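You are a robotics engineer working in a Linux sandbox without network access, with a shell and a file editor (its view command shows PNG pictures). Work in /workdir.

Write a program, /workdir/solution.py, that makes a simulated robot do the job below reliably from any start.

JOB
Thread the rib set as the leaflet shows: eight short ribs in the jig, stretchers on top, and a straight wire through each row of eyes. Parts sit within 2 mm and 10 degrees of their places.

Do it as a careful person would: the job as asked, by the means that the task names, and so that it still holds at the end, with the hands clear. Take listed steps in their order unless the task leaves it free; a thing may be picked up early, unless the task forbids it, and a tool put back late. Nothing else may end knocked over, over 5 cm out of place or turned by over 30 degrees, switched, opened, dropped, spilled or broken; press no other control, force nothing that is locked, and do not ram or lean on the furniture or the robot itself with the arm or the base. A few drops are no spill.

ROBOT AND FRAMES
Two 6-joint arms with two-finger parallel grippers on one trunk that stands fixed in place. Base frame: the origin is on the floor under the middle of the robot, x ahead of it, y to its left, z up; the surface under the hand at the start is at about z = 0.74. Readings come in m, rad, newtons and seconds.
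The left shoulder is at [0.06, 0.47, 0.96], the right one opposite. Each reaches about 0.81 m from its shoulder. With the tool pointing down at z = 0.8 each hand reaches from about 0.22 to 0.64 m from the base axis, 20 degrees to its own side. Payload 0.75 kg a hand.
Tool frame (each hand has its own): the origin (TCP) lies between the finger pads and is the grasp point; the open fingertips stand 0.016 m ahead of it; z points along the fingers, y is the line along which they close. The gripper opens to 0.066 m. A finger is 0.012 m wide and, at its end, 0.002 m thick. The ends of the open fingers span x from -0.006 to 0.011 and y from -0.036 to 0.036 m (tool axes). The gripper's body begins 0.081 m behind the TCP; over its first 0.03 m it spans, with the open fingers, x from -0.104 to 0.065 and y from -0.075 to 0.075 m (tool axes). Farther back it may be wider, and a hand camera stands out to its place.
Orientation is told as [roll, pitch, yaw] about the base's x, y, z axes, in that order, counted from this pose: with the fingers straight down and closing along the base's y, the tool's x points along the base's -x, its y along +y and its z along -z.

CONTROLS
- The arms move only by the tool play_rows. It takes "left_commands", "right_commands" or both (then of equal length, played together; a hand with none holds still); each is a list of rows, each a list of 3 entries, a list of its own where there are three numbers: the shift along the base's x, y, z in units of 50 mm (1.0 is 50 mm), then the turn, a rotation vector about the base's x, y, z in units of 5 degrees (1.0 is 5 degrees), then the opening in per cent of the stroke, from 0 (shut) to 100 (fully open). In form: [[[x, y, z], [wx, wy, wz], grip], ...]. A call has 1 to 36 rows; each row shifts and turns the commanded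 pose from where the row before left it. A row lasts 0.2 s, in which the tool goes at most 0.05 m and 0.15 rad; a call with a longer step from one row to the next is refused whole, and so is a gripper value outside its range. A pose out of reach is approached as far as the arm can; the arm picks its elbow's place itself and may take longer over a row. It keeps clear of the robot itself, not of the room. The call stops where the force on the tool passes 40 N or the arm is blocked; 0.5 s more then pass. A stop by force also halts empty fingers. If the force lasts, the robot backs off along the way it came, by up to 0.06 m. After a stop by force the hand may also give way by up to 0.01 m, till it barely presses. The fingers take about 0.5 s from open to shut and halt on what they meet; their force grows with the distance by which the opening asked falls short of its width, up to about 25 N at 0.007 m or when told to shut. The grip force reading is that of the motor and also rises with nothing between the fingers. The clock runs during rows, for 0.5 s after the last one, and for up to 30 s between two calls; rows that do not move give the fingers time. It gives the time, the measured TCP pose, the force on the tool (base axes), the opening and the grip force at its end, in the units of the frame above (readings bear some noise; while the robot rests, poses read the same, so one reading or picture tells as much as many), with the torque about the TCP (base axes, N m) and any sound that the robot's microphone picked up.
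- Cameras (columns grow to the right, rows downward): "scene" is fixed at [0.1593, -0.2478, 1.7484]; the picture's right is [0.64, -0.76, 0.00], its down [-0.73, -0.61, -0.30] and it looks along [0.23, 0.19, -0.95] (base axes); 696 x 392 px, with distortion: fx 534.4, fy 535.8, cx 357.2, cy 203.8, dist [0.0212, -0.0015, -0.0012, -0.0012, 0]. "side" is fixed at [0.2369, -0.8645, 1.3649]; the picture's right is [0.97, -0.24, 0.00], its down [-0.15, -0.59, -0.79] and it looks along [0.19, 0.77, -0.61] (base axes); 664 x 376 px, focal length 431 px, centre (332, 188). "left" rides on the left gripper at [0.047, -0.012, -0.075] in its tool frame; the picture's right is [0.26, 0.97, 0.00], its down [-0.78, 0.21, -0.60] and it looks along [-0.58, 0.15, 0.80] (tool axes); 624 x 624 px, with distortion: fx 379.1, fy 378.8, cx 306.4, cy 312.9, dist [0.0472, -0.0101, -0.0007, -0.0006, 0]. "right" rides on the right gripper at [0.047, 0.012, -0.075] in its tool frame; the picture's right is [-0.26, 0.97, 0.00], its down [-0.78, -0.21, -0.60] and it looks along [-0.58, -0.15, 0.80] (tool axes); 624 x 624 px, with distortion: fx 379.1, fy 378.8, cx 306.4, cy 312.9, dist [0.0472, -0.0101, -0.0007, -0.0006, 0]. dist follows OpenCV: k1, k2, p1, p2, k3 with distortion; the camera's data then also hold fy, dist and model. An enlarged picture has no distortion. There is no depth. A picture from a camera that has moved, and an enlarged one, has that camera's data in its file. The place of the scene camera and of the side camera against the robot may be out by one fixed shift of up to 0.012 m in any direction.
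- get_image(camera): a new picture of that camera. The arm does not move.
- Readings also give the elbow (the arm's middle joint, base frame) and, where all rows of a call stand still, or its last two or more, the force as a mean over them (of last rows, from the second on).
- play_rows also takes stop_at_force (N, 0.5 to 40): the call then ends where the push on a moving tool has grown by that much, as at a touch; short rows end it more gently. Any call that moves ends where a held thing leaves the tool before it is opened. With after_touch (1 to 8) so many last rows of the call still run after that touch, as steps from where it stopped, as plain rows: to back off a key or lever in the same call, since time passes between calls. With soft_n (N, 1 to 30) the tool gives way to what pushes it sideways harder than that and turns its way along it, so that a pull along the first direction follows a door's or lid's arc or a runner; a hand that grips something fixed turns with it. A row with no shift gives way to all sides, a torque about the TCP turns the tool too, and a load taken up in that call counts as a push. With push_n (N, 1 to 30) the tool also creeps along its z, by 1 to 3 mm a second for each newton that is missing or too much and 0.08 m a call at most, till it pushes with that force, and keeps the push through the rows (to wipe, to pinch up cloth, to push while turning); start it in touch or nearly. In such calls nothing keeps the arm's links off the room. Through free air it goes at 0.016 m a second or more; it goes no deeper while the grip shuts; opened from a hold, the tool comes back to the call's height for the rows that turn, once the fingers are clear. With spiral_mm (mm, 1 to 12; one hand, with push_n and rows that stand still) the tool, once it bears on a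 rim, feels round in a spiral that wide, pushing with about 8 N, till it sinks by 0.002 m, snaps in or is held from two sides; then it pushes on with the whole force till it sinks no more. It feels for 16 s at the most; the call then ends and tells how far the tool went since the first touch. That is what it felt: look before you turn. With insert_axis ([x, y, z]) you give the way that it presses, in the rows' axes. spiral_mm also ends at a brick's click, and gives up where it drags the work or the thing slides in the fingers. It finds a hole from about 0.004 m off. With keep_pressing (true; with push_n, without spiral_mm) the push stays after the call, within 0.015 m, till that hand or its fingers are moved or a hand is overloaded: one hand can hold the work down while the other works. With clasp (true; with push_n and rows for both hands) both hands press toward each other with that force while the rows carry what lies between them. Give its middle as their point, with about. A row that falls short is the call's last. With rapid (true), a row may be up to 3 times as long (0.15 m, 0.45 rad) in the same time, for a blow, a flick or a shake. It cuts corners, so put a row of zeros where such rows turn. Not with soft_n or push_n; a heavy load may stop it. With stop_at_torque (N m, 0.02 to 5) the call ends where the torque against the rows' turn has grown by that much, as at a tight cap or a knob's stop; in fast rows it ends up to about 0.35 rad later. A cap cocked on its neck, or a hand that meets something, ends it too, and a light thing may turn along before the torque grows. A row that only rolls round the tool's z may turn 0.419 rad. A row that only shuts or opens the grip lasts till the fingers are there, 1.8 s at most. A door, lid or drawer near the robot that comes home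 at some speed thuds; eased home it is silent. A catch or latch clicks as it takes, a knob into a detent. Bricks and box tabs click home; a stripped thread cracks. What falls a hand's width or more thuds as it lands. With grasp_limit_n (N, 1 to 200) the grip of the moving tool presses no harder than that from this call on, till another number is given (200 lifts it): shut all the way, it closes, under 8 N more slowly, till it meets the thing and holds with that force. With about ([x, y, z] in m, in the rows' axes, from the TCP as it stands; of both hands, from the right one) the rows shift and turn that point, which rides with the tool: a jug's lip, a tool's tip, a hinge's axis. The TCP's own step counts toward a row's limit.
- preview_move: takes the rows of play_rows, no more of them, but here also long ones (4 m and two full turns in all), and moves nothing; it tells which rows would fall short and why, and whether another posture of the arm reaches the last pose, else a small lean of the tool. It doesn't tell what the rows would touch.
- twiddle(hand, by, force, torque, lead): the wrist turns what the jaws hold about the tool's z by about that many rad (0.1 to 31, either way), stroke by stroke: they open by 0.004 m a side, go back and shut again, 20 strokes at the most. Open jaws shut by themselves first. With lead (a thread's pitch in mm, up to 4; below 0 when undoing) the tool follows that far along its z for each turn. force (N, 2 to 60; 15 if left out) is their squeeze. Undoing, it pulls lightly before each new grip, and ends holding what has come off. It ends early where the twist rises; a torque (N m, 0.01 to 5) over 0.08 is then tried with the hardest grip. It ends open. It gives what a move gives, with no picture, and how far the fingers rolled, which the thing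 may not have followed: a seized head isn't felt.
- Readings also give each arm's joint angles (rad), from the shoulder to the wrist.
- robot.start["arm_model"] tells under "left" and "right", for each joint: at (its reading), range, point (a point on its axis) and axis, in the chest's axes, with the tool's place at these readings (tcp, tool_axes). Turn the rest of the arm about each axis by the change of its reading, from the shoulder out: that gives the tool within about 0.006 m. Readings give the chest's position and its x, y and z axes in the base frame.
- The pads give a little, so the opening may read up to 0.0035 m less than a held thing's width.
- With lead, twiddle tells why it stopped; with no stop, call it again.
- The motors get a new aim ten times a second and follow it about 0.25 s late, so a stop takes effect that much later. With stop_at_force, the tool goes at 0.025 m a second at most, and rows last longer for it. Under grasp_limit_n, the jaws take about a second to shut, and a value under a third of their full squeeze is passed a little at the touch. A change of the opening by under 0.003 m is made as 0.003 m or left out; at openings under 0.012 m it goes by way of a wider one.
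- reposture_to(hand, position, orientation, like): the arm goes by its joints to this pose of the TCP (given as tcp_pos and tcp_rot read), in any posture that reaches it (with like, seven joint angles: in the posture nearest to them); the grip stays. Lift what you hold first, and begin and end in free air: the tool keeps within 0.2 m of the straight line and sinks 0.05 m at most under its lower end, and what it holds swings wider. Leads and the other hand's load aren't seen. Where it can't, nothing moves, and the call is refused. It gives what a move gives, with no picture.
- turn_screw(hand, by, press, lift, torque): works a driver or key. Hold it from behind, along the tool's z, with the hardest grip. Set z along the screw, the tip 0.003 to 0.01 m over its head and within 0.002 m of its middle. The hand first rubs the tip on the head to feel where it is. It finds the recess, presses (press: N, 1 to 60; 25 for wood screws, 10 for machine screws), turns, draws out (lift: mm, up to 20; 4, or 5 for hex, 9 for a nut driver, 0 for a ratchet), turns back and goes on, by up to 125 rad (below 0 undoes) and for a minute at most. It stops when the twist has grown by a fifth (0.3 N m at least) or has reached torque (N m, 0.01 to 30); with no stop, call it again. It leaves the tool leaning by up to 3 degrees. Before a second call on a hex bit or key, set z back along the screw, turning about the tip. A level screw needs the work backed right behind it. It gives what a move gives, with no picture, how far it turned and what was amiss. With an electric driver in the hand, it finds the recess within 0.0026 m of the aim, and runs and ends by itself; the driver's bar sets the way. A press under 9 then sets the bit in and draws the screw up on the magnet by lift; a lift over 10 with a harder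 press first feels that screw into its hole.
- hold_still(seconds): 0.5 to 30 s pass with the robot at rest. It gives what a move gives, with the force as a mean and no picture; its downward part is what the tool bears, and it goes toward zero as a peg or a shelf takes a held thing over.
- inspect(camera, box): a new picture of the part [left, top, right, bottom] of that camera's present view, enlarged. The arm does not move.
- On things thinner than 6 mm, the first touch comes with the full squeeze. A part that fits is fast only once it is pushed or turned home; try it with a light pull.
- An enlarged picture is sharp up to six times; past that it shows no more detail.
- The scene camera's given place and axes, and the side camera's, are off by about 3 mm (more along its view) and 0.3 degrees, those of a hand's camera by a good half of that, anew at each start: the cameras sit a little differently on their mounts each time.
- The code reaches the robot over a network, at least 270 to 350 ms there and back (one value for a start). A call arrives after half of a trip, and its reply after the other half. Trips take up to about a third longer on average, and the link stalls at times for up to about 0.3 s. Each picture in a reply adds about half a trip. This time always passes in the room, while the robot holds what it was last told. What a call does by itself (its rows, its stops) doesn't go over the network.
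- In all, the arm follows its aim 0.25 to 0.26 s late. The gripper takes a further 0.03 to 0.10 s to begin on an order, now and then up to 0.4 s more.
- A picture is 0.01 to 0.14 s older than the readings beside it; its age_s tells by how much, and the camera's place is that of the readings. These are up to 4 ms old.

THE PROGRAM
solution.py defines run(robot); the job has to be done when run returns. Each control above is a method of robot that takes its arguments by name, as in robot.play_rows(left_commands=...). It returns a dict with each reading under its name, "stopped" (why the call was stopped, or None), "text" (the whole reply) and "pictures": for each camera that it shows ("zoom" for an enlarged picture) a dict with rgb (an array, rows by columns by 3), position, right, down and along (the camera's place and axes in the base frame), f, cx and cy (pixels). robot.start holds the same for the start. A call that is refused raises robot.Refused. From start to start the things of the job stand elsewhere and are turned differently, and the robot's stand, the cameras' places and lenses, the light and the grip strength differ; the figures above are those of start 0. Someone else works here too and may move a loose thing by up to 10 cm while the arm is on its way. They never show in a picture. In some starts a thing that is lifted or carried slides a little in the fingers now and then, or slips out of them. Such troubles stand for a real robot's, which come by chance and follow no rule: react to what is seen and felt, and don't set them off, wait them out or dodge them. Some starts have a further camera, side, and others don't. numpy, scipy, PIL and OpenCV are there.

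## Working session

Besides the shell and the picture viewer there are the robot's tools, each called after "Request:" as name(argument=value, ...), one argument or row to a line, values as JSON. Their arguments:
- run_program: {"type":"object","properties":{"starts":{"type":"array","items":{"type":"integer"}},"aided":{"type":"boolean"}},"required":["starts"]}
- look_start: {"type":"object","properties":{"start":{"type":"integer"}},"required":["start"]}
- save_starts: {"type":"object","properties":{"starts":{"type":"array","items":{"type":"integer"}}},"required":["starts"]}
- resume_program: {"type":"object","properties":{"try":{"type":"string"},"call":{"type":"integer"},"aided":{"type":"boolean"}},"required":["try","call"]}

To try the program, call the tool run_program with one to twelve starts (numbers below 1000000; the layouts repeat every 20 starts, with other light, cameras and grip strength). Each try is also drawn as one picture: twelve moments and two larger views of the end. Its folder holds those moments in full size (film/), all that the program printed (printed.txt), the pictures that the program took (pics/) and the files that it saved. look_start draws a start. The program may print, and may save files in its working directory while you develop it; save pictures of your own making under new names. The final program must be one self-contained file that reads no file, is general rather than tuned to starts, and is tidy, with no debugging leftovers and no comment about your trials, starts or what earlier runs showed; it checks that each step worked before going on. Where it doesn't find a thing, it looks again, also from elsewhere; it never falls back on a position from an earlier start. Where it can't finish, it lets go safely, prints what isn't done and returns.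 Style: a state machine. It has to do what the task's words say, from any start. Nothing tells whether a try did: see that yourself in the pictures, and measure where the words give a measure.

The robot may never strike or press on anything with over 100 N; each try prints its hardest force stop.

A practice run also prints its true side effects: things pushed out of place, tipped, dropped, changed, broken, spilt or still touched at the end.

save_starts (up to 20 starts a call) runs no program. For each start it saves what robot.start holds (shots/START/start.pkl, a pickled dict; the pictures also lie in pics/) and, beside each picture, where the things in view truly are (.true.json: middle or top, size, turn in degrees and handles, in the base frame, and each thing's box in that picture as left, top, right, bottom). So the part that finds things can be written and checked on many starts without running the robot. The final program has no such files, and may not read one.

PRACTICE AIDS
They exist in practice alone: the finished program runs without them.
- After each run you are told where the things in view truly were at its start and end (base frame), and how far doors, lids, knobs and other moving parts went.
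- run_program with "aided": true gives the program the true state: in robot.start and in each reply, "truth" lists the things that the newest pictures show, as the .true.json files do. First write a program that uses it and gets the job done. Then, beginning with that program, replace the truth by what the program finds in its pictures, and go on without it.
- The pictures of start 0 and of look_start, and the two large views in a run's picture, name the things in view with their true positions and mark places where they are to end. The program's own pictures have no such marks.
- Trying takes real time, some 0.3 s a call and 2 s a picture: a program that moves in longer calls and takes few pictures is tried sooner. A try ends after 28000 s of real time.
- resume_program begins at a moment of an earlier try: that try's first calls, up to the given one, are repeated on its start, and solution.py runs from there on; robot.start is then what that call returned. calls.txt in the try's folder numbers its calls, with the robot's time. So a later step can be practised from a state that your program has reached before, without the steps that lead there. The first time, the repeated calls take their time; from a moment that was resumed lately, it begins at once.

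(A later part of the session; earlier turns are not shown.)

```bash
cd /workdir; cat src/p3_arm.py
```

```text
# ----------------------------------------------------------------------------------------------------------- arms

DOWN = pose(np.diag([-1.0, 1, -1]))         # the tool at roll, pitch and yaw zero
UPPER_ARM, FOREARM, HAND = np.array([59.55, 0, 300]), 300.0, 199.75
JOINT_LOW, JOINT_HIGH = np.array([-2.9, -1.7, 0.5, -2.9, 0.2, -3.0]), np.array([2.9, 1.19, 2.9, 2.9, 2.1, 3.0])
STROKE = 66.0
FIRM, LIGHT = 200, 4                        # limits to the squeeze, in newtons
FINGERTIPS = [(0, y, FINGER_END) for y in (-36, 36)]
GRIPPER_BODY = [(x, y, -81) for x in (-104, 65) for y in (-75, 75)]
PLATFORM_EDGE, PLATFORM_TOP = 186.0, 833.0  # the robot's own, between the shoulders


def line(start, goal):
    step = rotvec(start[:3, :3].T @ goal[:3, :3])
    return [pose(start[:3, :3] @ Rotation.from_rotvec(step * s).as_matrix(), (1 - s) * start[:3, 3] + s * goal[:3, 3])
            for s in np.linspace(0, 1, 9)]


class Trouble(Exception):
    """A step did not go as planned."""


class Slipped(Trouble):
    """A held part has left the fingers."""


class Servo:
    """A Kalman filter for how far the joints rest from their aims: sag, a local bias, friction and an unknown start."""

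    SAG, BIAS, START, FRICTION, LOADED = slice(0, 5), slice(5, 11), slice(11, 17), slice(17, 23), 23
    BIAS_SPREAD = np.array([0.8, 1.6, 1.2, 0.9, 1.3, 0.8]) / 1000
    NOISE = np.array([0.7, 1.2, 1.6, 1.3, 1.8, 1.6]) / 1000

    def __init__(self):
        self.state = np.r_[15, 7, 12, 5, 7, np.zeros(12), 4.5, 13, 7, 2.2, 2.3, 4.7, 9] / 1000
        self.cov = np.diag(np.r_[[0.005] * 5, self.BIAS_SPREAD, np.zeros(6), 0.3 * self.state[17:]] ** 2)

    def terms(self, joints, ways, tool, jacobian):
        """The joints' distance from their aims per unit of the state, after they have moved in these ways."""
        terms = np.zeros((6, len(self.state)))
        reach = np.array([np.cos(joints[0]), np.sin(joints[0]), 0]) @ tool[:3, 2]
        terms[1, 0] = np.sin(joints[1] + 0.196)
        terms[1, 1] = terms[2, 2] = np.sin(joints[1] + joints[2])
        terms[2, 3], terms[3:5, 4] = reach, -jacobian[2, 3:5] / HAND
        terms[:, self.BIAS], terms[:, self.FRICTION] = np.eye(6), -np.diag(ways)
        terms[1, self.LOADED] = -ways[1] * (terms[1, :2] @ (0.88, 0.41) - 1)
        terms[:, self.START] = np.linalg.solve(jacobian, block_diag(np.eye(3), tool[:3, :3]))
        return terms

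    def restart(self, tool, jacobian, doubt):
        slack = block_diag(np.eye(3), tool[:3, :3].T) @ jacobian * self.state[self.FRICTION] * doubt
        self.state[self.START], self.cov[self.START], self.cov[:, self.START] = 0, 0, 0
        self.cov[self.START, self.START] = slack @ slack.T + spread(1.5 * doubt, 0.003 * doubt)

    def travel(self, distance):
        kept = np.exp(-distance / 0.4)
        self.state[self.BIAS] *= kept
        self.cov[self.BIAS] *= kept
        self.cov[:, self.BIAS] *= kept
        self.cov[self.BIAS, self.BIAS] += np.diag(self.BIAS_SPREAD ** 2 * (1 - kept ** 2))

    def learn(self, terms, lag, moved):
        for row, value, noise in zip(terms[moved], lag[moved], self.NOISE[moved]):
            miss, gain = value - row @ self.state, self.cov @ row
            variance = max(row @ gain + noise ** 2, miss ** 2 / 9)
            self.state += gain * miss / variance
            self.cov -= np.outer(gain, gain) / variance


class Arm:
    """One arm with its camera.  Its poses are those of its own readings."""

    def __init__(self, robot, name):
        self.robot, self.name, self.side = robot, name, 1 if name == "left" else -1
        self.shoulder = np.array([60.0, 470 * self.side, 960])
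        axes = [[0.256 * self.side, -0.776, -0.577], [0.967, 0.206 * self.side, 0.152 * self.side], [0, -0.597, 0.802]]
        self.mount = pose(Rotation.from_matrix(axes).as_matrix(), (47.2, -12.5 * self.side, -74.9))
        self.servo, self.load, self.squeeze = Servo(), None, FIRM
        self.read(robot.start)
        self.opening = self.width
        self.rebase(1)

    def read(self, reply):
        rot = Rotation.from_euler("xyz", reply[self.name + "_tcp_rot"]).as_matrix()
        self.tool = pose(rot, 1000 * np.array(reply[self.name + "_tcp_pos"])) @ DOWN
        self.joints = self.solve(self.tool)
        self.width = 1000 * reply[self.name + "_gripper_width"]

    def chain(self, q):
        """The tool's pose and its Jacobian at these joint angles."""
        rot, at, axes, points = np.eye(3), self.shoulder, [], []
        for axis, angle, link in zip((2, 1, 1, 2, 1, 2), q, (0, UPPER_ARM, (0, 0, FOREARM), 0, 0, (0, 0, HAND))):
            axes.append(rot[:, axis])
            points.append(at)
            rot = rot @ spin(axis, angle)
            at = at + rot @ (np.zeros(3) + link)
        return pose(rot, at), np.r_[np.cross(axes, at - np.array(points)).T, np.array(axes).T]

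    def solve(self, tool):
        """The joint angles for a pose, with the elbow up; out of reach, the elbow's angle falls below its limit."""
        wrist = tool[:3, 3] - HAND * tool[:3, 2] - self.shoulder
        upper, crank = np.linalg.norm(UPPER_ARM), np.arctan2(UPPER_ARM[0], UPPER_ARM[2])
        cosine = (wrist @ wrist - upper ** 2 - FOREARM ** 2) / (2 * upper * FOREARM)
        bend = np.arccos(np.clip(cosine, -1, 1)) - max(cosine - 1, 0)
        waist = np.arctan2(wrist[1], wrist[0])
        lift = np.arctan2(np.hypot(*wrist[:2]), wrist[2]) - crank
        lift -= np.arctan2(FOREARM * np.sin(bend), upper + FOREARM * np.cos(bend))
        rest = (spin(2, waist) @ spin(1, lift + bend + crank)).T @ tool[:3, :3]
        return np.array([waist, lift, bend + crank, np.arctan2(rest[1, 2], rest[0, 2]),
                         np.arccos(np.clip(rest[2, 2], -1, 1)), np.arctan2(rest[2, 1], -rest[2, 0])])

    def room(self, *tools):
        """How far the joints stay from their limits at these poses, in rad."""
        return min(np.minimum(q - JOINT_LOW, (JOINT_HIGH - q) * (1, 3, 1, 1, 1, 1)).min() for q in map(self.solve, tools))

    def terms(self, joints, ways):
        return self.servo.terms(joints, ways, *self.chain(joints))

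    def aim_for(self, joints, ways):
        return self.chain(joints - self.terms(joints, ways) @ self.servo.state)[0]

    def rebase(self, doubt):
        """Starts afresh from the reading, where the commanded pose is not known."""
        self.ways = np.zeros(6)
        self.servo.restart(*self.chain(self.joints), doubt)
        self.aim = self.aim_for(self.joints, self.ways)

    def headroom(self, tool):
        """How far the hand and its load pass above the things on the table and above the robot's platform."""
        points = apply(tool, FINGERTIPS + GRIPPER_BODY + (list(self.load.ends()) if self.load else []))
        return (points[:, 2] - np.where(points[:, 0] < PLATFORM_EDGE + 30, PLATFORM_TOP + 25, TABLE + 55)).min()

    def arc(self, goal):
        """Poses along a straight line in joint space, raised where they would pass too low."""
        tools = [self.chain(q)[0] for q in np.linspace(self.joints, self.solve(goal), 25)]
        lifts = np.maximum([-self.headroom(tool) for tool in tools], 0)
        lifts = gaussian_filter1d(maximum_filter1d(lifts, 7), 1.5, mode="nearest")
        return [shift(z=lift) @ tool for lift, tool in zip(lifts, tools)]

    def timed(self, tools, pace):
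        """Joint angles, row by row, along these poses, with a gentle start and end."""
        path = np.array([self.solve(tool) for tool in tools])
        if np.abs(np.diff(path, axis=0)).max() > 1 or path[:, 2].min() < 0.35:
            raise Trouble(f"the {self.name} arm has no way to its goal")
        steps = [to_twist(inverse(a) @ b).reshape(2, 3) for a, b in zip(tools, tools[1:])]
        along = np.r_[0, np.cumsum((np.linalg.norm(steps, axis=2) / (pace, 0.11)).max(1) + 1e-6)]
        ramp = min(3.0, np.sqrt(along[-1]) + 1)
        speed = np.minimum(1, (np.arange(int(np.ceil(along[-1] + ramp))) + 0.5) / ramp)
        parts = np.r_[0, np.cumsum(speed * speed[::-1])]
        return np.array([np.interp(parts * along[-1] / parts[-1], along, angles) for angles in path.T]).T

    def rows_along(self, tools, pace):
        """Command rows along the poses, each aim led ahead of its joint by what sag and friction will take."""
        rows, path = [], self.timed(tools, pace)
        steps = np.diff(path, axis=0)
        trend = steps * (np.abs(steps).sum() / np.maximum(np.abs(steps).sum(1, keepdims=True), 1e-9))
        for joints, self.ways in zip(path[1:], np.sign(trend) * (np.abs(trend) > Servo.NOISE)):
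            aim = self.aim_for(joints, self.ways)
            move, twist = aim[:3, 3] - self.aim[:3, 3], rotvec(aim[:3, :3] @ self.aim[:3, :3].T)
            count = int(max(np.linalg.norm(move) / 49, np.linalg.norm(twist) / 0.148)) + 1
            rows += [[(move / count / 50).tolist(), (np.degrees(twist) / count / 5).tolist(), self.percent()]] * count
            self.aim = aim
        return rows

    def percent(self):
        return float(np.clip(100 * self.opening / STROKE, 0, 100))

    def play(self, rows):
        for first in range(0, len(rows), 36):
            reply = self.robot.play_rows(grasp_limit_n=self.squeeze, **{self.name + "_commands": rows[first:first + 36]})
            self.read(reply)
            if reply["stopped"] or "out of reach" in reply["text"]:
                self.rebase(2)
                if self.load is not None and self.width < self.load.least_width:
                    raise Slipped(f"the {self.load.name} has left the {self.name} hand")
                raise Trouble(f"the {self.name} arm was stopped: {reply['stopped'] or 'out of reach'}")

    def drive(self, rows, free):
        """Plays the rows.  Only a move in free air teaches the servo model."""
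        before = self.joints
        self.play(rows)
        self.servo.travel(np.linalg.norm(self.joints - before))
        if free:
            self.servo.learn(self.terms(self.joints, self.ways), self.joints - self.solve(self.aim), self.ways != 0)

    def move(self, *goals, pace=36.0, free=True):
        """Goes straight through the goals at `pace` mm a row."""
        legs = [line(start, goal) for start, goal in zip((self.tool, *goals), goals)]
        self.drive([row for leg in legs for row in self.rows_along(leg, pace)], free)

    def travel(self, goal, opening=None):
        """Rises clear of the table's things, sets the opening, crosses to above the goal and comes down on it."""
        arc = self.arc(goal)
        self.timed(arc, 36)
        rows = self.rows_along(line(self.tool, arc[0]), 30) if arc[0][2, 3] > self.tool[2, 3] + 2 else []
        self.opening = self.opening if opening is None else opening
        if arc[-1][2, 3] > goal[2, 3] + 5:
            rows += self.rows_along(arc, 36) + self.rows_along(line(arc[-1], goal), 24)
        else:
            rows += self.rows_along(arc[:-1] + [goal], 36)
        self.drive(rows, True)

    def miss(self, goal):
        error = to_twist(inverse(goal) @ self.tool)
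        return np.linalg.norm(error[:3]), np.linalg.norm(error[3:])

    def settle(self, goal, mm=1.3, rad=0.007):
        for _ in range(4):
            if np.all(np.less(self.miss(goal), (mm, rad))):
                break
            self.move(goal, pace=8)

    def grip(self, opening):
        self.opening = opening
        self.play([[[0, 0, 0], [0, 0, 0], self.percent()]])

    def view(self, picture=None):
        picture = picture or self.robot.get_image(camera=self.name)["pictures"][self.name]
        camera = inverse(self.mount)
        view = View(picture, self.tool @ self.mount, [(hand_mask(round(self.width * 2) / 2), camera)])
        view.arm, view.joints = self, self.joints
        return view

    def calibrate(self, view):
        """Finds where the camera really sits, from the open fingers in its picture."""
        view.hidden, camera = [], inverse(self.mount)
        fit = Fit(Shape(finger_solids(self.width, FINGER) + knuckle_solids(self.width)), [(view, camera)], np.eye(4),
                  carry(self.mount, spread((1.2, 1.2, 2.5), 0.003)))
        if fit.share > 0.7:
            self.mount = inverse(camera @ fit.pose)
        return fit.share > 0.7


# ------------------------------------------------------------------------------------------------------- the atlas

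class Thing:
    """The jig or a holder.  `rest` is its rough pose, and `stay` counts the places at which it has been found."""

    def __init__(self, name, shape, tint, half_size):
        self.name, self.shape, self.tint, self.half_size = name, shape, tint, half_size
        self.bare = Shape([(corners, stuff) for corners, _, stuff in shape.solids if stuff != MASK])
        self.rest, self.stay, self.seen, self.wander = None, 0, False, 0.0

    def put(self, rest):
        self.rest, self.stay, self.seen, self.wander = rest, self.stay + 1, False, 100.0

    def disturb(self, mm):
        """Allows for its having slid about this far."""
        self.wander += mm ** 2


class Sighting:
    """A thing as an arm sees it in one posture, and how the arm's unknown errors would shift it."""

    FIXED = np.r_[[0.015] * 3, [0.025] * 3, [1.0] * 3, [0.005] * 3, [1.5] * 3, [0.004] * 3]
    SMOOTH = np.r_[0.001, 0.002, 0.002, 0.003, 0.003, 0.003, [0.3] * 3, [0.001] * 3]
    SCALE = np.array([0.7, 0.4, 0.4, 0.7, 0.6, 1.2])
    SLIDE, SEAT, TABLE_HEIGHT = spread((1, 1, 0), (0, 0, 0.004)), spread(0.3, 0.001), spread((0, 0, 3), 0)

    def __init__(self, thing, arm, joints):
        tool, jacobian = arm.chain(joints)
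        back = inverse(thing.rest)
        moving = np.c_[adjoint(back @ shift(*tool[:3, 3])) @ jacobian, adjoint(back @ tool)]
        self.fixed = np.c_[moving, adjoint(back @ shift(*arm.shoulder))] * self.FIXED
        self.smooth, self.posture = moving * self.SMOOTH, joints / self.SCALE
        self.arm, self.thing, self.stay, self.wander = arm, thing, thing.stay, thing.wander

    def shared(self, other):
        cov = self.TABLE_HEIGHT.copy()
        if other.arm is self.arm:
            alike = np.exp(-0.5 * np.sum((self.posture - other.posture) ** 2))
            cov += self.fixed @ other.fixed.T + alike * self.smooth @ other.smooth.T
        if other.thing is self.thing and other.stay == self.stay:
            cov += self.SEAT + self.SLIDE * min(self.wander, other.wander)
        return cov


class Atlas:
    """A Gaussian process over all sightings: it tells where a thing stands by an arm's readings, in any posture."""

    def __init__(self):
        self.sightings, self.cov, self.values = [], np.zeros((0, 0)), np.zeros(0)

    def links(self, sighting):
        return np.hstack([np.zeros((6, 0))] + [sighting.shared(other) for other in self.sightings])

    def expect(self, thing, arm, joints):
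        """The thing's pose by this arm's readings, and its covariance in the thing's own frame."""
        sighting = Sighting(thing, arm, joints)
        links, cov = self.links(sighting), sighting.shared(sighting)
        gain = cho_solve(self.factor, links.T).T if self.sightings else links
        return thing.rest @ from_twist(gain @ self.values), cov - gain @ links.T

    def add(self, thing, arm, joints, place, cov):
        sighting = Sighting(thing, arm, joints)
        links = self.links(sighting)
        self.cov = np.block([[self.cov, links.T], [links, sighting.shared(sighting) + cov]])
        self.values = np.r_[self.values, to_twist(inverse(thing.rest) @ place)]
        self.factor = cho_factor(self.cov)
        self.sightings.append(sighting)
        thing.seen = True

    def goal(self, thing, arm, relative):
        """The reading at which the arm's tool truly has this pose in the thing's frame."""
        joints = arm.solve(thing.rest @ relative)
        for _ in range(2):
            goal = self.expect(thing, arm, joints)[0] @ relative
            joints = arm.solve(goal)
        return goal

    def hand(self, thing, arm):
        """The tool's true pose in the thing's frame."""
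        return inverse(self.expect(thing, arm, arm.joints)[0]) @ arm.tool

    def sight(self, thing, view, slides=(0, 4)):
        """Fits the thing in a hand's view and learns from that.  Gives the thing's pose to the camera, or None."""
        place, cov = self.expect(thing, view.arm, view.joints)
        frame, near_hand = inverse(view.place) @ place, inverse(place) @ view.arm.chain(view.joints)[0]
        for slide in slides:
            doubt = 1.5 * cov + carry(near_hand, spread(0.4, 0.002)) + Sighting.SLIDE * slide ** 2
            fit = Fit(thing.shape, [(view, frame)], np.eye(4), doubt)
            moved = np.linalg.norm((fit.pose @ near_hand - near_hand)[:3, 3])
            if fit.count >= 40 and fit.share >= 0.55 and (fit.weakest >= 0.3 or (thing.seen and moved < 4)):
                break
        else:
            return None
        noise = np.linalg.inv(fit.info + np.linalg.inv(spread(50, 0.2))) + carry(near_hand, spread(0.12, 0.0008))
        step = to_twist(fit.pose)
        if step @ np.linalg.solve(cov + noise, step) > 30:
            thing.disturb(np.hypot(moved, step[5] / 0.004))
        self.add(thing, view.arm, view.joints, place @ fit.pose, noise)
        return frame @ fit.pose
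```

```bash
cd /workdir; head -c 29000 src/p4_job.py
```

```text
# -------------------------------------------------------------------------------------------------------- the parts

class Part:
    """A rib or a wire.  It lies at `place` in the frame of `thing`, or a hand holds it at `in_tool`."""

    def __init__(self, thing, place):
        self.thing, self.place, self.in_tool = thing, place, None
        self.doubt = spread((1.5, 0.5, 0.4), (0.04, 0.003, 0.003))

    @classmethod
    def grip(cls, x, lean, roll=0):
        """The tool's pose on a part, with the camera toward the part's -x and the wrist leaning that way."""
        return shift(x) @ turn("x", roll) @ turn("y", -lean) @ DOWN @ shift(-PAD_MIDDLE, 0, cls.depth - FINGER_END)

    def ends(self):
        return apply(self.in_tool, [(-self.half_length, 0, 0), (self.half_length, 0, 0)])

    def pads(self):
        """The middle of the pads' hold, in the tool's frame."""
        return shift(PAD_MIDDLE, 0, FINGER_END - self.depth)

    def pinched(self, in_tool):
        """Where the closing fingers bring a part that lies between them."""
        foot = (inverse(in_tool) @ self.pads())[0, 3]
        along, at = in_tool[:3, 0] * (1, 0, 1), apply(in_tool, (foot, 0, 0)) * (1, 0, 1)
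        along /= np.linalg.norm(along)
        up = in_tool[:3, 2] * (1, float(foot > 0), 1)
        side = np.cross(up, along) / np.linalg.norm(np.cross(up, along))
        return pose(np.c_[along, side, np.cross(along, side)], at - foot * along)


class Rib(Part):
    name, shape, mask, marks = "rib", RIB, RIB_MASK, Edges
    half_length, depth, least_width = -RIB_TIP, 6.0, 0.6

    @classmethod
    def laying_grip(cls, lean):
        """Takes rod and stretcher together, which keeps the rib upright and its near end in the camera's view."""
        return cls.grip(-70 + 0.25 * lean, lean)


class Wire(Part):
    """A wire goes in with its -x end ahead."""

    name, shape, mask, marks = "wire", None, WIRE_MASK, Ridges
    half_length, depth, least_width = WIRE_END, 4.0, -1.0
    HOLD = 18.0         # behind the middle, so that the wire's weight is over the comb when the fingers let go

    @staticmethod
    def pusher(lean, side=1, depth=7.0):
        """The pose at which the outer face of a shut finger stands upright against the wire's +x end."""
        face = FINGER_THICKNESS + depth * np.tan(np.radians(FINGER_SLOPE))
        return (shift(WIRE_END) @ turn("x", lean) @ turn("y", FINGER_SLOPE) @ turn("z", 90 * side) @ DOWN
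                @ shift(-PAD_MIDDLE, -face * side, depth - FINGER_END))


def jig_seat(slot):
    return shift(0, JIG_SLOTS[slot], JIG_SEAT)


def wire_seat(row):
    x, top = COMBS[row]
    return shift(x, 0, top - GROOVE_DEPTH + WIRE_RADIUS) @ turn("z", -90)


def threading(row, depth, rise, dip=0.0):
    """A held wire with its tip `depth` into a comb, its hold `rise` over the groove and its tip `dip` under it."""
    pitch = np.degrees((rise + dip) / (WIRE_END + Wire.HOLD))
    hold = shift(WIRE_END + COMB_END - depth + Wire.HOLD, 0, rise)
    return wire_seat(row) @ hold @ turn("y", -pitch) @ shift(-Wire.HOLD)


def standout(view, frame, start, end):
    """How far the tone along a line differs from that on both sides of it, or nan if too little of the line shows."""
    points = apply(frame, np.linspace(start, end, 30)[:, None] + [(0, 0, 0), (0, -11, 0), (0, 11, 0)])
    shown = view.shows(points).reshape(-1, 3)
    tones = sample(view.tone, view.project(points))
    difference = np.where(shown[:, 1:], np.linalg.norm(tones[:, 1:] - tones[:, :1], axis=2), np.inf).min(1)
    usable = shown[:, 0] & shown[:, 1:].any(1)
    return np.median(difference[usable]) if usable.sum() > 7 else np.nan


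# ---------------------------------------------------------------------------------------------------------- the job

class Job:
    """The state machine.  Each state is a method that does one step, checks it and returns the next state."""

    def __init__(self, robot):
        self.robot, self.atlas = robot, Atlas()
        self.left, self.right = self.arms = Arm(robot, "left"), Arm(robot, "right")
        self.jig = Thing("jig", jig_shape(), "metal", (160, 105))
        self.rack = Thing("rib holder", rack_shape(), "wood", (150, 102.5))
        self.wire_rack = Thing("wire holder", wire_rack_shape(), "wood", (115, 37.5))
        self.things = self.jig, self.rack, self.wire_rack
        self.ribs, self.filled, self.threaded = [], [False] * 8, [False] * 2
        self.part = self.slot = self.row = self.route = None

    def run(self):
        state = self.calibrate
        while state:
            try:
                state = state()
            except Trouble as trouble:
                print(trouble)
                state = None

    # ------------------------------------------------------------------------------------------------------ moving

    def other(self, arm):
        return self.left if arm is self.right else self.right

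    def park(self, arm):
        spot = shift(290, 470 * arm.side, 960) @ DOWN
        if arm.miss(spot)[0] > 30:
            arm.travel(spot)

    def visit(self, arm, thing, relative, opening=None):
        """Sends the other arm aside and this one to a pose that is given in a thing's frame."""
        self.park(self.other(arm))
        arm.travel(self.atlas.goal(thing, arm, relative), opening)

    def ease(self, arm, thing, *poses):
        """How comfortably an arm holds these poses in a thing's frame; below zero it can't."""
        clearance = min(apply(relative, GRIPPER_BODY)[:, 2].min() for relative in poses) - 25
        return min(arm.room(*[thing.rest @ relative for relative in poses]), clearance / 100, 0.4)

    # ----------------------------------------------------------------------------------------------------- looking

    def look_from(self, thing, poses, arms=None):
        """Takes a view, with open fingers, from the pose in the thing's frame that a free arm holds most easily."""
        arm, relative = max(itertools.product([arm for arm in arms or self.arms if arm.load is None], poses),
                            key=lambda pair: self.ease(pair[0], thing, pair[1]))
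        self.visit(arm, thing, relative, STROKE)
        return arm.view()

    def find(self, thing):
        """Searches the table for a thing, in the fixed camera's view and in views from high above."""
        for arm in self.arms:
            self.park(arm)
        views = [View(self.robot.get_image(camera="scene")["pictures"]["scene"])]
        free = [arm for arm in self.arms if arm.load is None]
        for arm in sorted(free, key=lambda arm: arm.side, reverse=thing is self.rack):
            self.park(self.other(arm))
            arm.travel(shift(330, 150 * arm.side, 1030) @ DOWN, STROKE)
            views.append(arm.view())
            score, rest = ColourMap(views).find(thing.tint, *thing.half_size)
            if score > 0.45:
                thing.put(rest)
                if self.atlas.sight(thing, views[-1]) is not None:
                    return
        raise Trouble(f"the {thing.name} is not to be found")

    def locate(self, thing, view):
        frame = self.atlas.sight(thing, view)
        if frame is None:
            raise Trouble(f"the {thing.name} is not where it was")
        return frame

    def expected(self, thing, view):
        return inverse(view.place) @ self.atlas.expect(thing, view.arm, view.joints)[0]

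    def fit_part(self, part, view, frame):
        """Corrects a lying part's place from a view that shows its thing at `frame`."""
        fit = Fit(part.shape, [(view, frame)], part.place, part.doubt, [(part.thing.bare, np.eye(4))], part.marks)
        if fit.count < 15 or fit.share < 0.45:
            raise Trouble(f"the {part.name} is not where it was")
        part.place = fit.pose

    def fit_end(self, wire, view, frame):
        """Corrects a lying wire along its axis from an end that the view shows, and tells whether one does."""
        for way in (1, -1):
            past = wire_end(view, frame @ wire.place, way, [(wire.thing.bare, frame)])
            if past is not None:
                wire.place = wire.place @ shift(way * past)
                return True
        return False

    # ------------------------------------------------------------------------------------------------------ states

    def calibrate(self):
        pictures = self.robot.start.get("pictures") or {}
        self.views = []
        for arm in self.arms:
            if arm.width < STROKE - 1:
                arm.grip(STROKE)
            picture = pictures.get(arm.name) or self.robot.get_image(camera=arm.name)["pictures"][arm.name]
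            if not arm.calibrate(arm.view(picture)):
                raise Trouble("no fingers")
            self.views.append(arm.view(picture))
        self.views += [View(picture) for name, picture in pictures.items() if name in ("scene", "side")]
        return self.survey

    def survey(self):
        colours = ColourMap(self.views)
        for thing in self.things:
            score, rest = colours.find(thing.tint, *thing.half_size)
            thing.put(rest)
            if score < 0.45 or all([self.atlas.sight(thing, view) is None for view in self.views[:2]]):
                self.find(thing)
        view = self.look_from(self.rack, [turn("z", side) @ shift(-110, 0, 130) @ DOWN for side in (-90, 90)])
        frame = self.locate(self.rack, view)
        for y in RACK_SLOTS:
            seat = shift(0, y, RACK_SEAT)
            if standout(view, frame @ seat, (-80, 0, 0), (80, 0, 0)) > 0.15:
                near, far = (standout(view, frame @ seat, (15 * way, 0, 6), (80 * way, 0, 6)) for way in (-1, 1))
                self.ribs.append(Rib(self.rack, seat @ turn("z", 0 if near > far else 180)))
        if len(self.ribs) < 8:
            view = self.look_from(self.jig, [turn("z", side) @ shift(-110, 0, 130) @ DOWN for side in (-90, 90)])
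            frame = self.locate(self.jig, view)
            self.filled = [standout(view, frame @ jig_seat(slot), (-80, 0, 0), (80, 0, 0)) > 0.15 for slot in range(8)]
        return self.choose

    def routes(self, rib, slot):
        """The ways to bring a rib to a slot, each as its cost and the arms with their grips in turn."""
        for arm, lean in itertools.product(self.arms, range(-20, 36, 5)):
            grip = Rib.laying_grip(lean)
            least = min(self.ease(arm, self.jig, jig_seat(slot) @ grip), self.ease(arm, rib.thing, rib.place @ grip))
            if least > 0.1:
                yield abs(lean - 5) / 400 - least, [(arm, grip)]
        for taker in self.arms:
            giver, grip = self.other(taker), Rib.laying_grip(25)
            laying = self.ease(taker, self.jig, jig_seat(slot) @ grip)
            for x, lean in itertools.product((70, 50), (0, -15, 10)):
                first = Rib.grip(x, lean)
                least = min(self.ease(giver, rib.thing, rib.place @ first), laying)
                if least > 0.1:
                    yield 1 - least + (70 - x + lean) / 400, [(giver, first), (taker, grip)]

    def choose(self):
        """Shares the ribs out among the empty slots, and takes up the leftmost slot."""
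        slots = [slot for slot in range(8) if not self.filled[slot]]
        if not slots:
            return self.finish if all(self.threaded) else self.take_wire
        best = [[min(self.routes(rib, slot), key=lambda route: route[0], default=(100, None)) for rib in self.ribs]
                for slot in slots]
        chosen = linear_sum_assignment([[cost for cost, _ in row] for row in best])[1][0]
        self.slot, self.part, self.route = slots[0], self.ribs[chosen], best[0][chosen][1]
        if self.route is None:
            raise Trouble("no way")
        return self.take_rib

    def take(self, arm, part, grip):
        thing = part.thing
        self.visit(arm, thing, part.place @ grip @ shift(z=-55), STROKE)
        view = arm.view()
        self.fit_part(part, view, self.locate(thing, view))
        arm.grip(15)
        self.close_on(arm, part, grip)
        arm.move(shift(z=14) @ arm.tool, pace=8)
        thing.disturb(1)

    def close_on(self, arm, part, grip):
        goal = self.atlas.goal(part.thing, arm, part.place @ grip)
        arm.move(goal @ shift(z=-14), goal, pace=14)
        arm.settle(goal, 2, 0.012)
        view = arm.view()
        self.atlas.sight(part.thing, view)
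        self.fit_part(part, view, self.expected(part.thing, view))
        arm.settle(self.atlas.goal(part.thing, arm, part.place @ grip), 1.5, 0.012)
        arm.grip(0)
        if arm.width < part.least_width:
            raise Trouble(f"the fingers missed the {part.name}")
        arm.load, part.in_tool = part, part.pinched(inverse(self.atlas.hand(part.thing, arm)) @ part.place)

    def take_rib(self):
        self.take(self.route[0][0], self.part, self.route[0][1])
        self.ribs.remove(self.part)
        return self.pass_rib if len(self.route) > 1 else self.lay_rib

    def pass_rib(self):
        (giver, _), (taker, grip), rib = *self.route, self.part
        meeting = inverse(self.jig.rest) @ shift(380, 0, TABLE + 95) @ turn("z", 90 * giver.side)
        self.visit(giver, self.jig, meeting @ inverse(rib.in_tool))
        rib.thing, rib.place = self.jig, self.atlas.hand(self.jig, giver) @ rib.in_tool
        rib.doubt = spread(2.5, (0.04, 0.015, 0.015))
        taker.travel(self.atlas.goal(self.jig, taker, rib.place @ grip @ shift(z=-50)), STROKE)
        view = taker.view()
        view.hidden.append((RIB_MASK, self.expected(self.jig, view) @ rib.place))
        self.atlas.sight(self.jig, view)
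        view.hidden.pop()
        self.fit_part(rib, view, self.expected(self.jig, view))
        rib.doubt = spread(1, (0.04, 0.006, 0.006))
        taker.grip(15)
        self.close_on(taker, rib, grip)
        giver.load = None
        giver.grip(20)
        giver.move(giver.tool @ shift(z=-40))
        self.route = self.route[1:]
        return self.lay_rib

    def inspect_load(self, arm):
        """Checks how the held part sits in the fingers, and gives that view with the part masked."""
        part, view, camera = arm.load, arm.view(), inverse(arm.mount)
        doubt = carry(inverse(part.in_tool) @ part.pads(), spread((1, 0.3, 1), (0.003, 0.01, 0.003)))
        doubt[3, 3] += 0.03 ** 2
        fit = Fit(part.shape, [(view, camera)], part.in_tool, doubt, kind=part.marks)
        if fit.share < 0.3:
            raise Trouble(f"{part.name} not seen in hand")
        part.in_tool = fit.pose
        view.hidden.append((part.mask, camera @ part.in_tool))
        return view

    def holding(self, arm, place):
        """The reading at which the arm holds its load at this place in the jig's frame."""
        return self.atlas.goal(self.jig, arm, place @ inverse(arm.load.in_tool))

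    def lay_rib(self):
        arm, rib, seat = self.route[0][0], self.part, jig_seat(self.slot)
        self.visit(arm, self.jig, shift(z=22) @ seat @ inverse(rib.in_tool))
        self.locate(self.jig, self.inspect_load(arm))
        arm.move(self.holding(arm, shift(z=13) @ seat), pace=8)
        arm.settle(self.holding(arm, shift(z=13) @ seat))
        arm.move(self.holding(arm, shift(z=-0.3) @ seat), pace=3, free=False)
        self.jig.disturb(0.3)
        self.locate(self.jig, self.inspect_load(arm))
        arm.load = None
        arm.grip(14)
        arm.move(shift(z=15) @ arm.tool, pace=10)
        rib.thing, rib.place, rib.doubt = self.jig, seat, spread(1.2, (0.1, 0.01, 0.01))
        return self.check_rib

    def check_rib(self):
        arm, rib = self.route[0][0], self.part
        self.visit(arm, self.jig, shift(-10, 0, 70) @ rib.place @ self.route[0][1], STROKE)
        view = arm.view()
        self.fit_part(rib, view, self.locate(self.jig, view))
        self.filled[self.slot] = True
        return self.choose

    def take_wire(self):
        self.row, arm = self.threaded.index(False), self.right
        poses = [turn("z", side) @ shift(-40, 0, 130) @ DOWN for side in (0, 180)]
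        view = self.look_from(self.wire_rack, poses, [arm])
        frame, wires = self.locate(self.wire_rack, view), []
        for y in WIRE_SLOTS:
            wire = Wire(self.wire_rack, shift(0, y, WIRE_SEAT))
            try:
                self.fit_part(wire, view, frame)
                self.fit_end(wire, view, frame)
                wires += [wire, Wire(self.wire_rack, wire.place @ turn("z", 180))]
            except Trouble:
                pass
        options = []
        for wire, lean, first, roll in itertools.product(wires, range(-25, 11, 5), (0, -15, 15), range(-35, 36, 5)):
            ends = [threading(self.row, depth, 2, dip) @ Wire.grip(Wire.HOLD, lean, roll) for depth, dip in ((0, 0), (118, 9))]
            grip = Wire.grip(Wire.HOLD, lean, first)
            least = min(self.ease(arm, self.jig, *ends), self.ease(arm, wire.thing, wire.place @ grip))
            options.append((least - (abs(lean + 15) + abs(first) + abs(roll)) / 500, wire, grip, roll - first))
        _, self.part, grip, self.roll = max(options, key=lambda option: option[0])
        self.route = [(arm, grip)]
        self.take(arm, self.part, grip)
        return self.thread_wire

    def thread_wire(self):
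        arm, wire, roll = self.route[0][0], self.part, turn("x", self.roll)

        def held(depth, rise, dip):
            return self.holding(arm, threading(self.row, depth, rise, dip) @ roll)

        self.visit(arm, self.jig, threading(self.row, 112, 24, -24) @ roll @ inverse(wire.in_tool))
        self.locate(self.jig, self.inspect_load(arm))
        arm.move(held(9, 24, -24), held(9, 11, -9), pace=20)
        self.inspect_load(arm)
        arm.settle(held(9, 11, -9))
        arm.squeeze = LIGHT
        arm.move(held(9, 2, 2), pace=3, free=False)
        for depth, dip in ((24, 4.5), (54, 6), (86, 7.5), (117, 9)):
            arm.move(held(depth, 2, dip), pace=5, free=False)
            _peek(self, arm)
        self.jig.disturb(1)
        view = arm.view()
        arm.squeeze = FIRM
        self.locate(self.jig, view)
        wire.thing, wire.place = self.jig, threading(self.row, 117, 0)
        wire.doubt = spread((3, 0.5, 2), (0.01, 0.004, 0.01))
        arm.load = None
        arm.grip(14)
        arm.move(shift(z=15) @ arm.tool, pace=10)
        return self.push_wire

    def measure_wire(self, arm, wire):
        end = wire.place @ shift(WIRE_END)
        middle = shift(end[0, 3], (end[1, 3] - COMB_END) / 2, end[2, 3])
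        view = self.look_from(self.jig, [middle @ turn("y", -lean) @ turn("x", roll) @ shift(15, 0, 60) @ DOWN
                                         for lean in (0, 15, 30) for roll in (0, 15, 25)], [arm])
        frame = self.locate(self.jig, view)
        self.fit_part(wire, view, frame)
        if not self.fit_end(wire, view, frame):
            raise Trouble("no wire end")
        return (inverse(wire_seat(self.row)) @ wire.place)[0, 3]

    def push_wire(self):
        arm, wire, seat = self.route[0][0], self.part, wire_seat(self.row)
        pusher = max((Wire.pusher(lean) for lean in (0, -10, 10, -20, 20, -30, 30)),
                     key=lambda pusher: self.ease(arm, self.jig, seat @ pusher, seat @ shift(100) @ pusher))
        for _ in range(4):
            out = self.measure_wire(arm, wire)
            if out < 1:
                break
            left = 3.0 if out > 10 else 0.0
            self.visit(arm, self.jig, seat @ shift(out + 10, 0, 20) @ pusher, 0)
            arm.move(*[self.atlas.goal(self.jig, arm, seat @ shift(out + gap, 0, -1) @ pusher) for gap in (10, 4)], pace=8)
            arm.move(self.atlas.goal(self.jig, arm, seat @ shift(left, 0, 1) @ pusher), pace=6)
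            arm.view()
            arm.move(self.atlas.goal(self.jig, arm, seat @ shift(left + 10, 0, 3) @ pusher), pace=8)
            wire.place = seat @ shift(left)
        self.threaded[self.row] = True
        return self.choose

    def finish(self):
        for arm in self.arms:
            self.park(arm)


def run(robot):
    Job(robot).run()
```

```bash
cd /workdir; cat src/harness.py; cat build.sh; ls runs/007_start2 runs/007_start2/pics; cat runs/007_start2/printed.txt | tail -80
```

```text
# ===================================================================== DEVELOPMENT HARNESS (not in the final program)
import pickle as _pk, time as _tm, sys as _sys, traceback as _tb
np.set_printoptions(precision=2, suppress=True, linewidth=200)
class _H:
    calls=[]; n=0; t=0; t0=0; f=None; overlays=True
def _log(*a):
    if _H.f is None: _H.f=open('log.txt','w')
    print('%4d %6.1f'%(_H.n,_H.t),*a,file=_H.f,flush=True)
def _tw(x): return '['+' '.join('%.2f'%v for v in x[:3])+' |'+' '.join('%.1f'%(v*1e3) for v in x[3:])+']'
class _Spy:
    def __init__(s,robot): s._r=robot; s.start=robot.start; s.Refused=robot.Refused
    def __getattr__(s,name):
        fn=getattr(s._r,name)
        def call(**k):
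            _H.n+=1
            r=fn(**k); _H.t=r.get('time',_H.t)
            _H.calls.append((name,k,{a:(b if a!='pictures' else {c:{x:y for x,y in p.items() if x!='rgb'} for c,p in b.items()}) for a,b in r.items()}))
            if name=='play_rows':
                h='left' if 'left_commands' in k else 'right'; rows=k[h+'_commands']
                snd=[l for l in r['text'].split('\n') if any(w in l.lower() for w in('sound','heard','thud','click'))]
                _log('  rows',h[0],len(rows),'w %.1f'%(r[h+'_gripper_width']*1e3),'ff',r[h+'_finger_force'],'F',r[h+'_contact_force'],r['stopped'] or '',*snd)
            return r
        return call
def _wrap(cls,name,after):
    orig=getattr(cls,name)
    def f(self,*a,**k):
        r=orig(self,*a,**k); after(self,r,*a,**k); return r
    f.__name__=name; setattr(cls,name,f)
def _tag(self,r,*a,**k): self.n=_H.n; self.fits=[]
_wrap(View,'__init__',_tag)
def _overlay(view):
    im=np.clip(255*(view.rgb/255.)**.7,0,255).astype(np.uint8)
    for j,f in enumerate(view.fits):
        n=0
        for part,frame in f.found:
            w=f.weights[n:n+len(part)];n+=len(part)
            if part.view is view:
                for (u,v),ww in zip(view.project(apply(frame@f.pose,part.points)),w): cv2.circle(im,(int(u*16),int(v*16)),14,((0,255,0) if f.shape and len(f.shape.solids)>8 else (0,200,255)) if ww>.3 else (255,0,0),-1,cv2.LINE_AA,4)
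    cv2.imwrite('o%04d_%s.jpg'%(view.n,view.arm.name[0] if view.arm else 's'),im[:,:,::-1],[cv2.IMWRITE_JPEG_QUALITY,88])
def _fit(self,r,shape,sights,guess,cov,others=(),kind=None):
    names={id(v):k for k,v in globals().items() if isinstance(v,Shape)}
    x=to_twist(inverse(guess)@self.pose)
    _log('  fit',names.get(id(shape),len(shape.solids) if shape else 'wire'),'n',self.count,'share %.2f weak %.2f'%(self.share,self.weakest),_tw(x),'sd',_tw(np.sqrt(np.diag(self.cov))) if self.count else '')
    if self.count and _H.overlays:
        for v,_ in sights: v.fits.append(self); _overlay(v)
_wrap(Fit,'__init__',_fit)
_wrap(Arm,'move',lambda s,r,*g,**k:_log('  move',s.name[0],'at',np.round(s.tool[:3,3]),'miss',_tw(to_twist(inverse(g[-1])@s.tool)),'q',s.joints))
_wrap(Arm,'travel',lambda s,r,g,*a,**k:_log('  travel',s.name[0],'at',np.round(s.tool[:3,3]),'miss',_tw(to_twist(inverse(g)@s.tool)),'q',s.joints))
def _we(*a):
    r=_wire_end(*a); _log('  wire_end',a[2],r); return r
_wire_end=wire_end; wire_end=_we
_wrap(Atlas,'sight',lambda s,r,t,v,*a,**k:_log('  sight',t.name,'ok' if r is not None else 'FAILED'))
def _sl(*a):
    r=_standout(*a); _log('  standout',np.round(a[2]),'%.2f'%r); return r
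_standout=standout; standout=_sl
def _pts(p): return [(-115,0,0),(135,0,0)] if p.name=='rib' else [(-110,0,0),(110,0,0)]
def _load(s,r,arm):
    p=arm.load; h=s.atlas.hand(s.jig,arm)@p.in_tool
    _log('  load in jig', apply(h,_pts(p)).ravel(),'roll %.1f'%np.degrees(h[2,1]))
_wrap(Job,'inspect_load',_load)
_wrap(Job,'fit_part',lambda s,r,p,*a,**k:_log('  part',p.name,apply(p.place,_pts(p)).ravel(),'roll %.1f'%np.degrees(p.place[2,1])))
def _peek(job,arm):
    p=arm.load; v=arm.view(); t=p.in_tool
    f=Fit(None,[(v,inverse(arm.mount))],t,carry(inverse(t)@p.pads(),spread((1,.1,.2),(.003,.06,.002))),kind=Ridges)
    _log('  PEEK pitch %.0f yaw %.0f'%tuple(to_twist(inverse(t)@f.pose)[4:]*1e3),'hold',apply(job.atlas.hand(job.jig,arm)@t,(18,0,0)))
def _state(name):
    orig=getattr(Job,name)
    def f(self):
        _log('STATE',name,'slot',self.slot,[(a.name[0],round(float(g[0,3])),round(float(np.degrees(np.arcsin(g[0,2]))))) for a,g in (self.route or [])],'real %.0f'%(_tm.time()-_H.t0)); return orig(self)
    f.__name__=name; setattr(Job,name,f)
import inspect as _in
for _n,_f in list(vars(Job).items()):
    if _in.isfunction(_f) and list(_in.signature(_f).parameters)==['self'] and _n not in('run',): _state(_n)
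_print=print
def print(*a,**k):
    _print(*a,**k)
    if 'file' not in k: _log('PRINT',*a)
def _main(robot): Job(robot).run()
def run(robot):
    _H.t0=_tm.time(); _H.calls=[]; _H.n=0; _H.f=None
    try: _main(_Spy(robot))
    except Exception:
        _log(_tb.format_exc()); _print(_tb.format_exc()[-900:])
    _pk.dump(({k:v for k,v in robot.start.items() if k!='pictures'},_H.calls),open('calls.pkl','wb'))
    _print('calls',_H.n,'time',_H.t,'real %.0f'%(_tm.time()-_H.t0))
#!/bin/bash
cd /workdir
cat src/p[0-9]_*.py > src/main.py
if [ "$1" = final ]; then cp src/main.py solution.py; else cat src/main.py src/harness.py $1 > solution.py; fi
python3 -m py_compile solution.py
runs/007_start2:
calls.pkl
calls.txt
film
film.png
log.txt
o0000_l.jpg
o0001_r.jpg
o0005_r.jpg
o0009_l.jpg
o0013_r.jpg
o0016_l.jpg
o0018_l.jpg
o0021_r.jpg
o0023_r.jpg
o0026_r.jpg
o0030_r.jpg
o0032_r.jpg
o0039_r.jpg
o0041_r.jpg
o0043_r.jpg
o0045_r.jpg
o0046_r.jpg
o0050_r.jpg
o0057_r.jpg
pics
printed.txt
solution.py

runs/007_start2/pics:
256_left.json
256_left.png
257_right.json
257_right.png
259_scene.json
259_scene.png
261_right.json
261_right.png
263_scene.json
263_scene.png
265_left.json
265_left.png
267_scene.json
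267_scene.png
269_right.json
269_right.png
272_left.json
272_left.png
274_left.json
274_left.png
278_right.json
278_right.png
280_right.json
280_right.png
283_right.json
283_right.png
287_right.json
287_right.png
290_right.json
290_right.png
297_right.json
297_right.png
299_right.json
299_right.png
301_right.json
301_right.png
303_right.json
303_right.png
304_right.json
304_right.png
309_right.json
309_right.png
313_right.json
313_right.png
316_right.json
316_right.png
the wire is not where it was
calls 57 time 490.7 real 190
```

```bash
cd /workdir; cat replay.py show.py mont.py sim.py; cat runs/007_start2/calls.txt | tail -60
```

```text
"""Offline replay of a recorded try with that try's own solution.py; returns module and events."""
import sys,os,glob,pickle,json,importlib.util,cv2,numpy as np
def loadpic(path):
    d=json.load(open(path+'.json')); d['rgb']=cv2.imread(path+'.png')[:,:,::-1].copy(); return d
class End(BaseException): pass
class Fake:
    class Refused(Exception): pass
    def __init__(s,run):
        s.dir=f'/workdir/runs/{run}'; s.start,s.calls=pickle.load(open(s.dir+'/calls.pkl','rb')); s.n=0
        files=sorted(f[:-4] for f in glob.glob(s.dir+'/pics/*.png'))
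        files.sort(key=lambda f:int(os.path.basename(f).split('_')[0]))
        s.start=dict(s.start,pictures={f.split('_')[-1]:loadpic(f) for f in files if os.path.basename(f).startswith('000_')})
        s.files=[f for f in files if not os.path.basename(f).startswith('000_')]
        s.picof={}; k=0
        for n,(fn,_,rep) in enumerate(s.calls,1):
            if rep.get('pictures'): s.picof[n]=s.files[k] if k<len(s.files) else None; k+=1
    def __getattr__(s,name):
        def call(**k):
            if s.n>=len(s.calls): raise End()
            fn,kk,rep=s.calls[s.n]; s.n+=1
            if fn!=name: print('diverged at',s.n,fn,name); raise End()
            if rep.get('pictures'): rep=dict(rep,pictures={c:loadpic(s.picof[s.n]) for c in rep['pictures']})
            return rep
        return call
def module(path):
    spec=importlib.util.spec_from_file_location('m',path); m=importlib.util.module_from_spec(spec); spec.loader.exec_module(m); return m
import pickle,sys,numpy as np
np.set_printoptions(precision=2,suppress=True,linewidth=190)
run,a,b=sys.argv[1],int(sys.argv[2]),int(sys.argv[3])
s,c=pickle.load(open(f'/workdir/runs/{run}/calls.pkl','rb'))
for n,(fn,k,r) in enumerate(c,1):
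    if a<=n<=b and fn=='play_rows':
        h='left' if 'left_commands' in k else 'right'; rows=k[h+'_commands']
        print(n,h[0],len(rows),'cmd',np.round(np.sum([x[0] for x in rows],0)*50,1),np.round(np.radians(np.sum([x[1] for x in rows],0)*5)*1e3),'p',np.array(r[h+'_tcp_pos'])*1e3,np.array(r[h+'_tcp_rot'])*1e3,'F',r[h+'_contact_force'],r[h+'_wrist_torque'],'w',r[h+'_gripper_width'])
import sys
from PIL import Image, ImageDraw
def mont(files,out,cols=2,rot=0,size=None):
    ims=[Image.open(f).convert('RGB') for f in files]
    if rot: ims=[i.rotate(rot,expand=True) for i in ims]
    if size: ims=[i.resize((size,int(i.height*size/i.width)),Image.LANCZOS) for i in ims]
    W=max(i.width for i in ims);H=max(i.height for i in ims)
    rows=(len(ims)+cols-1)//cols
    m=Image.new('RGB',(W*cols,H*rows))
    for k,i in enumerate(ims):
        m.paste(i,((k%cols)*W,(k//cols)*H))
        ImageDraw.Draw(m).text(((k%cols)*W+3,(k//cols)*H+3),files[k].split('/')[-1],fill=(255,255,0))
    m.save(out)
if __name__=='__main__':
    import argparse
    p=argparse.ArgumentParser();p.add_argument('files',nargs='+');p.add_argument('-o',default='tmp/m.png');p.add_argument('-c',type=int,default=2);p.add_argument('-r',type=int,default=0);p.add_argument('-s',type=int)
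    a=p.parse_args();mont(a.files,a.o,a.c,a.r,a.s)
"""Kinematic dry run (no vision): checks plans and paths on all layouts."""
from dv import *
import main
def truth(n):
    out={}
    for cam in ('scene','left','right'):
        t=json.load(open(f'shots/{n}/pics/000_{cam}.true.json')); L=t if isinstance(t,list) else t.get('things',t)
        for x in L: out[x['name']]=x
    return out
class Rob:
    def __init__(s,start): s.start=start; s.rows=0
def dry(n,verbose=False):
    start=pickle.load(open(f'shots/{n}/start.pkl','rb')); T=truth(n); rob=Rob(start); job=Job(rob); notes=[]
    for th,nm in zip(job.things,('threading jig','long rib holder','wire holder')):
        x=T[nm]; th.put(shift(x['centre'][0]*1e3,x['centre'][1]*1e3,TABLE)@turn('z',x['yaw']+(90 if th is not job.wire_rack else 0)))
    job.ribs=[Rib(job.rack,shift(0,y,RACK_SEAT)@turn('z',180*(k in(2,5)))) for k,y in enumerate(RACK_SLOTS)]
    worst={'room':9,'low':999}
    def drive(s,rows,free):
        rob.rows+=len(rows); s.tool=s._end; s.joints=s.solve(s.tool)
    timed=Arm.timed
    def tm(s,tools,pace):
        p=timed(s,tools,pace); s._end=tools[-1]; worst['room']=min(worst['room'],s.room(*tools)); worst['dq']=max(worst.get('dq',0),np.abs(np.diff(p,axis=0)).max()); return p
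    Arm.timed=tm; Arm.drive=drive
    def grip(s,o): s.opening=o; s.width=max(o,1.8)
    Arm.grip=grip; Arm.view=lambda s,p=None:type('V',(),dict(arm=s,joints=s.joints,place=s.tool@s.mount,hidden=[]))()
    Atlas.sight=lambda s,t,v:np.eye(4); Job.fit_part=lambda *a:None; Job.fit_end=lambda *a:True; Job.inspect_load=lambda s,a:a.view()
    state=job.choose
    try:
        while state:
            nm=state.__name__; state=state()
            if nm=='take_wire': g=job.route[0][1]; notes.append(('lean %.0f'%np.degrees(np.arcsin(g[0,2])),'roll %.0f+%d'%(np.degrees(np.arctan2(g[1,2],-g[2,2])),job.roll)))
            if nm=='pass_rib': notes.append('H')
    except Trouble as e: notes.append((nm,str(e)))
    Arm.timed=timed
    print(n,'rows',rob.rows,'room %.2f dq %.2f'%(worst['room'],worst['dq']),notes)
if __name__=='__main__':
    for n in map(int,sys.argv[1:]): dry(n)
215 364.4 s play_rows
216 366.6 s play_rows
217 367.1 s get_image
218 368.1 s get_image
219 374.4 s play_rows
220 374.8 s get_image
221 378.5 s play_rows
222 379.0 s get_image
223 384.1 s play_rows
224 384.5 s get_image
225 388.1 s play_rows
226 388.5 s get_image
227 393.4 s play_rows
228 393.8 s get_image
229 397.6 s play_rows
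230 398.0 s get_image
231 402.2 s play_rows
232 406.9 s play_rows
233 407.2 s get_image
234 410.8 s play_rows
235 411.2 s get_image
236 416.2 s play_rows
237 420.2 s play_rows
238 420.6 s get_image
239 423.8 s play_rows
240 424.3 s get_image
241 425.9 s play_rows
242 428.8 s play_rows
243 429.2 s get_image
244 430.9 s play_rows
245 432.9 s play_rows
246 437.6 s play_rows
247 438.1 s get_image
248 442.0 s play_rows
249 442.3 s get_image
250 443.9 s play_rows
251 445.3 s play_rows
252 446.7 s play_rows
253 448.0 s play_rows
254 450.2 s play_rows
255 452.3 s play_rows
256 452.7 s get_image
257 455.8 s play_rows
258 456.2 s get_image
259 459.6 s play_rows
260 460.0 s get_image
261 463.4 s play_rows
262 463.8 s get_image
263 464.4 s get_image
264 466.5 s play_rows
265 468.1 s play_rows
266 473.8 s play_rows
267 474.2 s get_image
268 477.8 s play_rows
269 480.5 s play_rows
270 485.5 s play_rows
271 485.9 s get_image
272 487.8 s play_rows
273 490.7 s play_rows
274 491.2 s get_image
```

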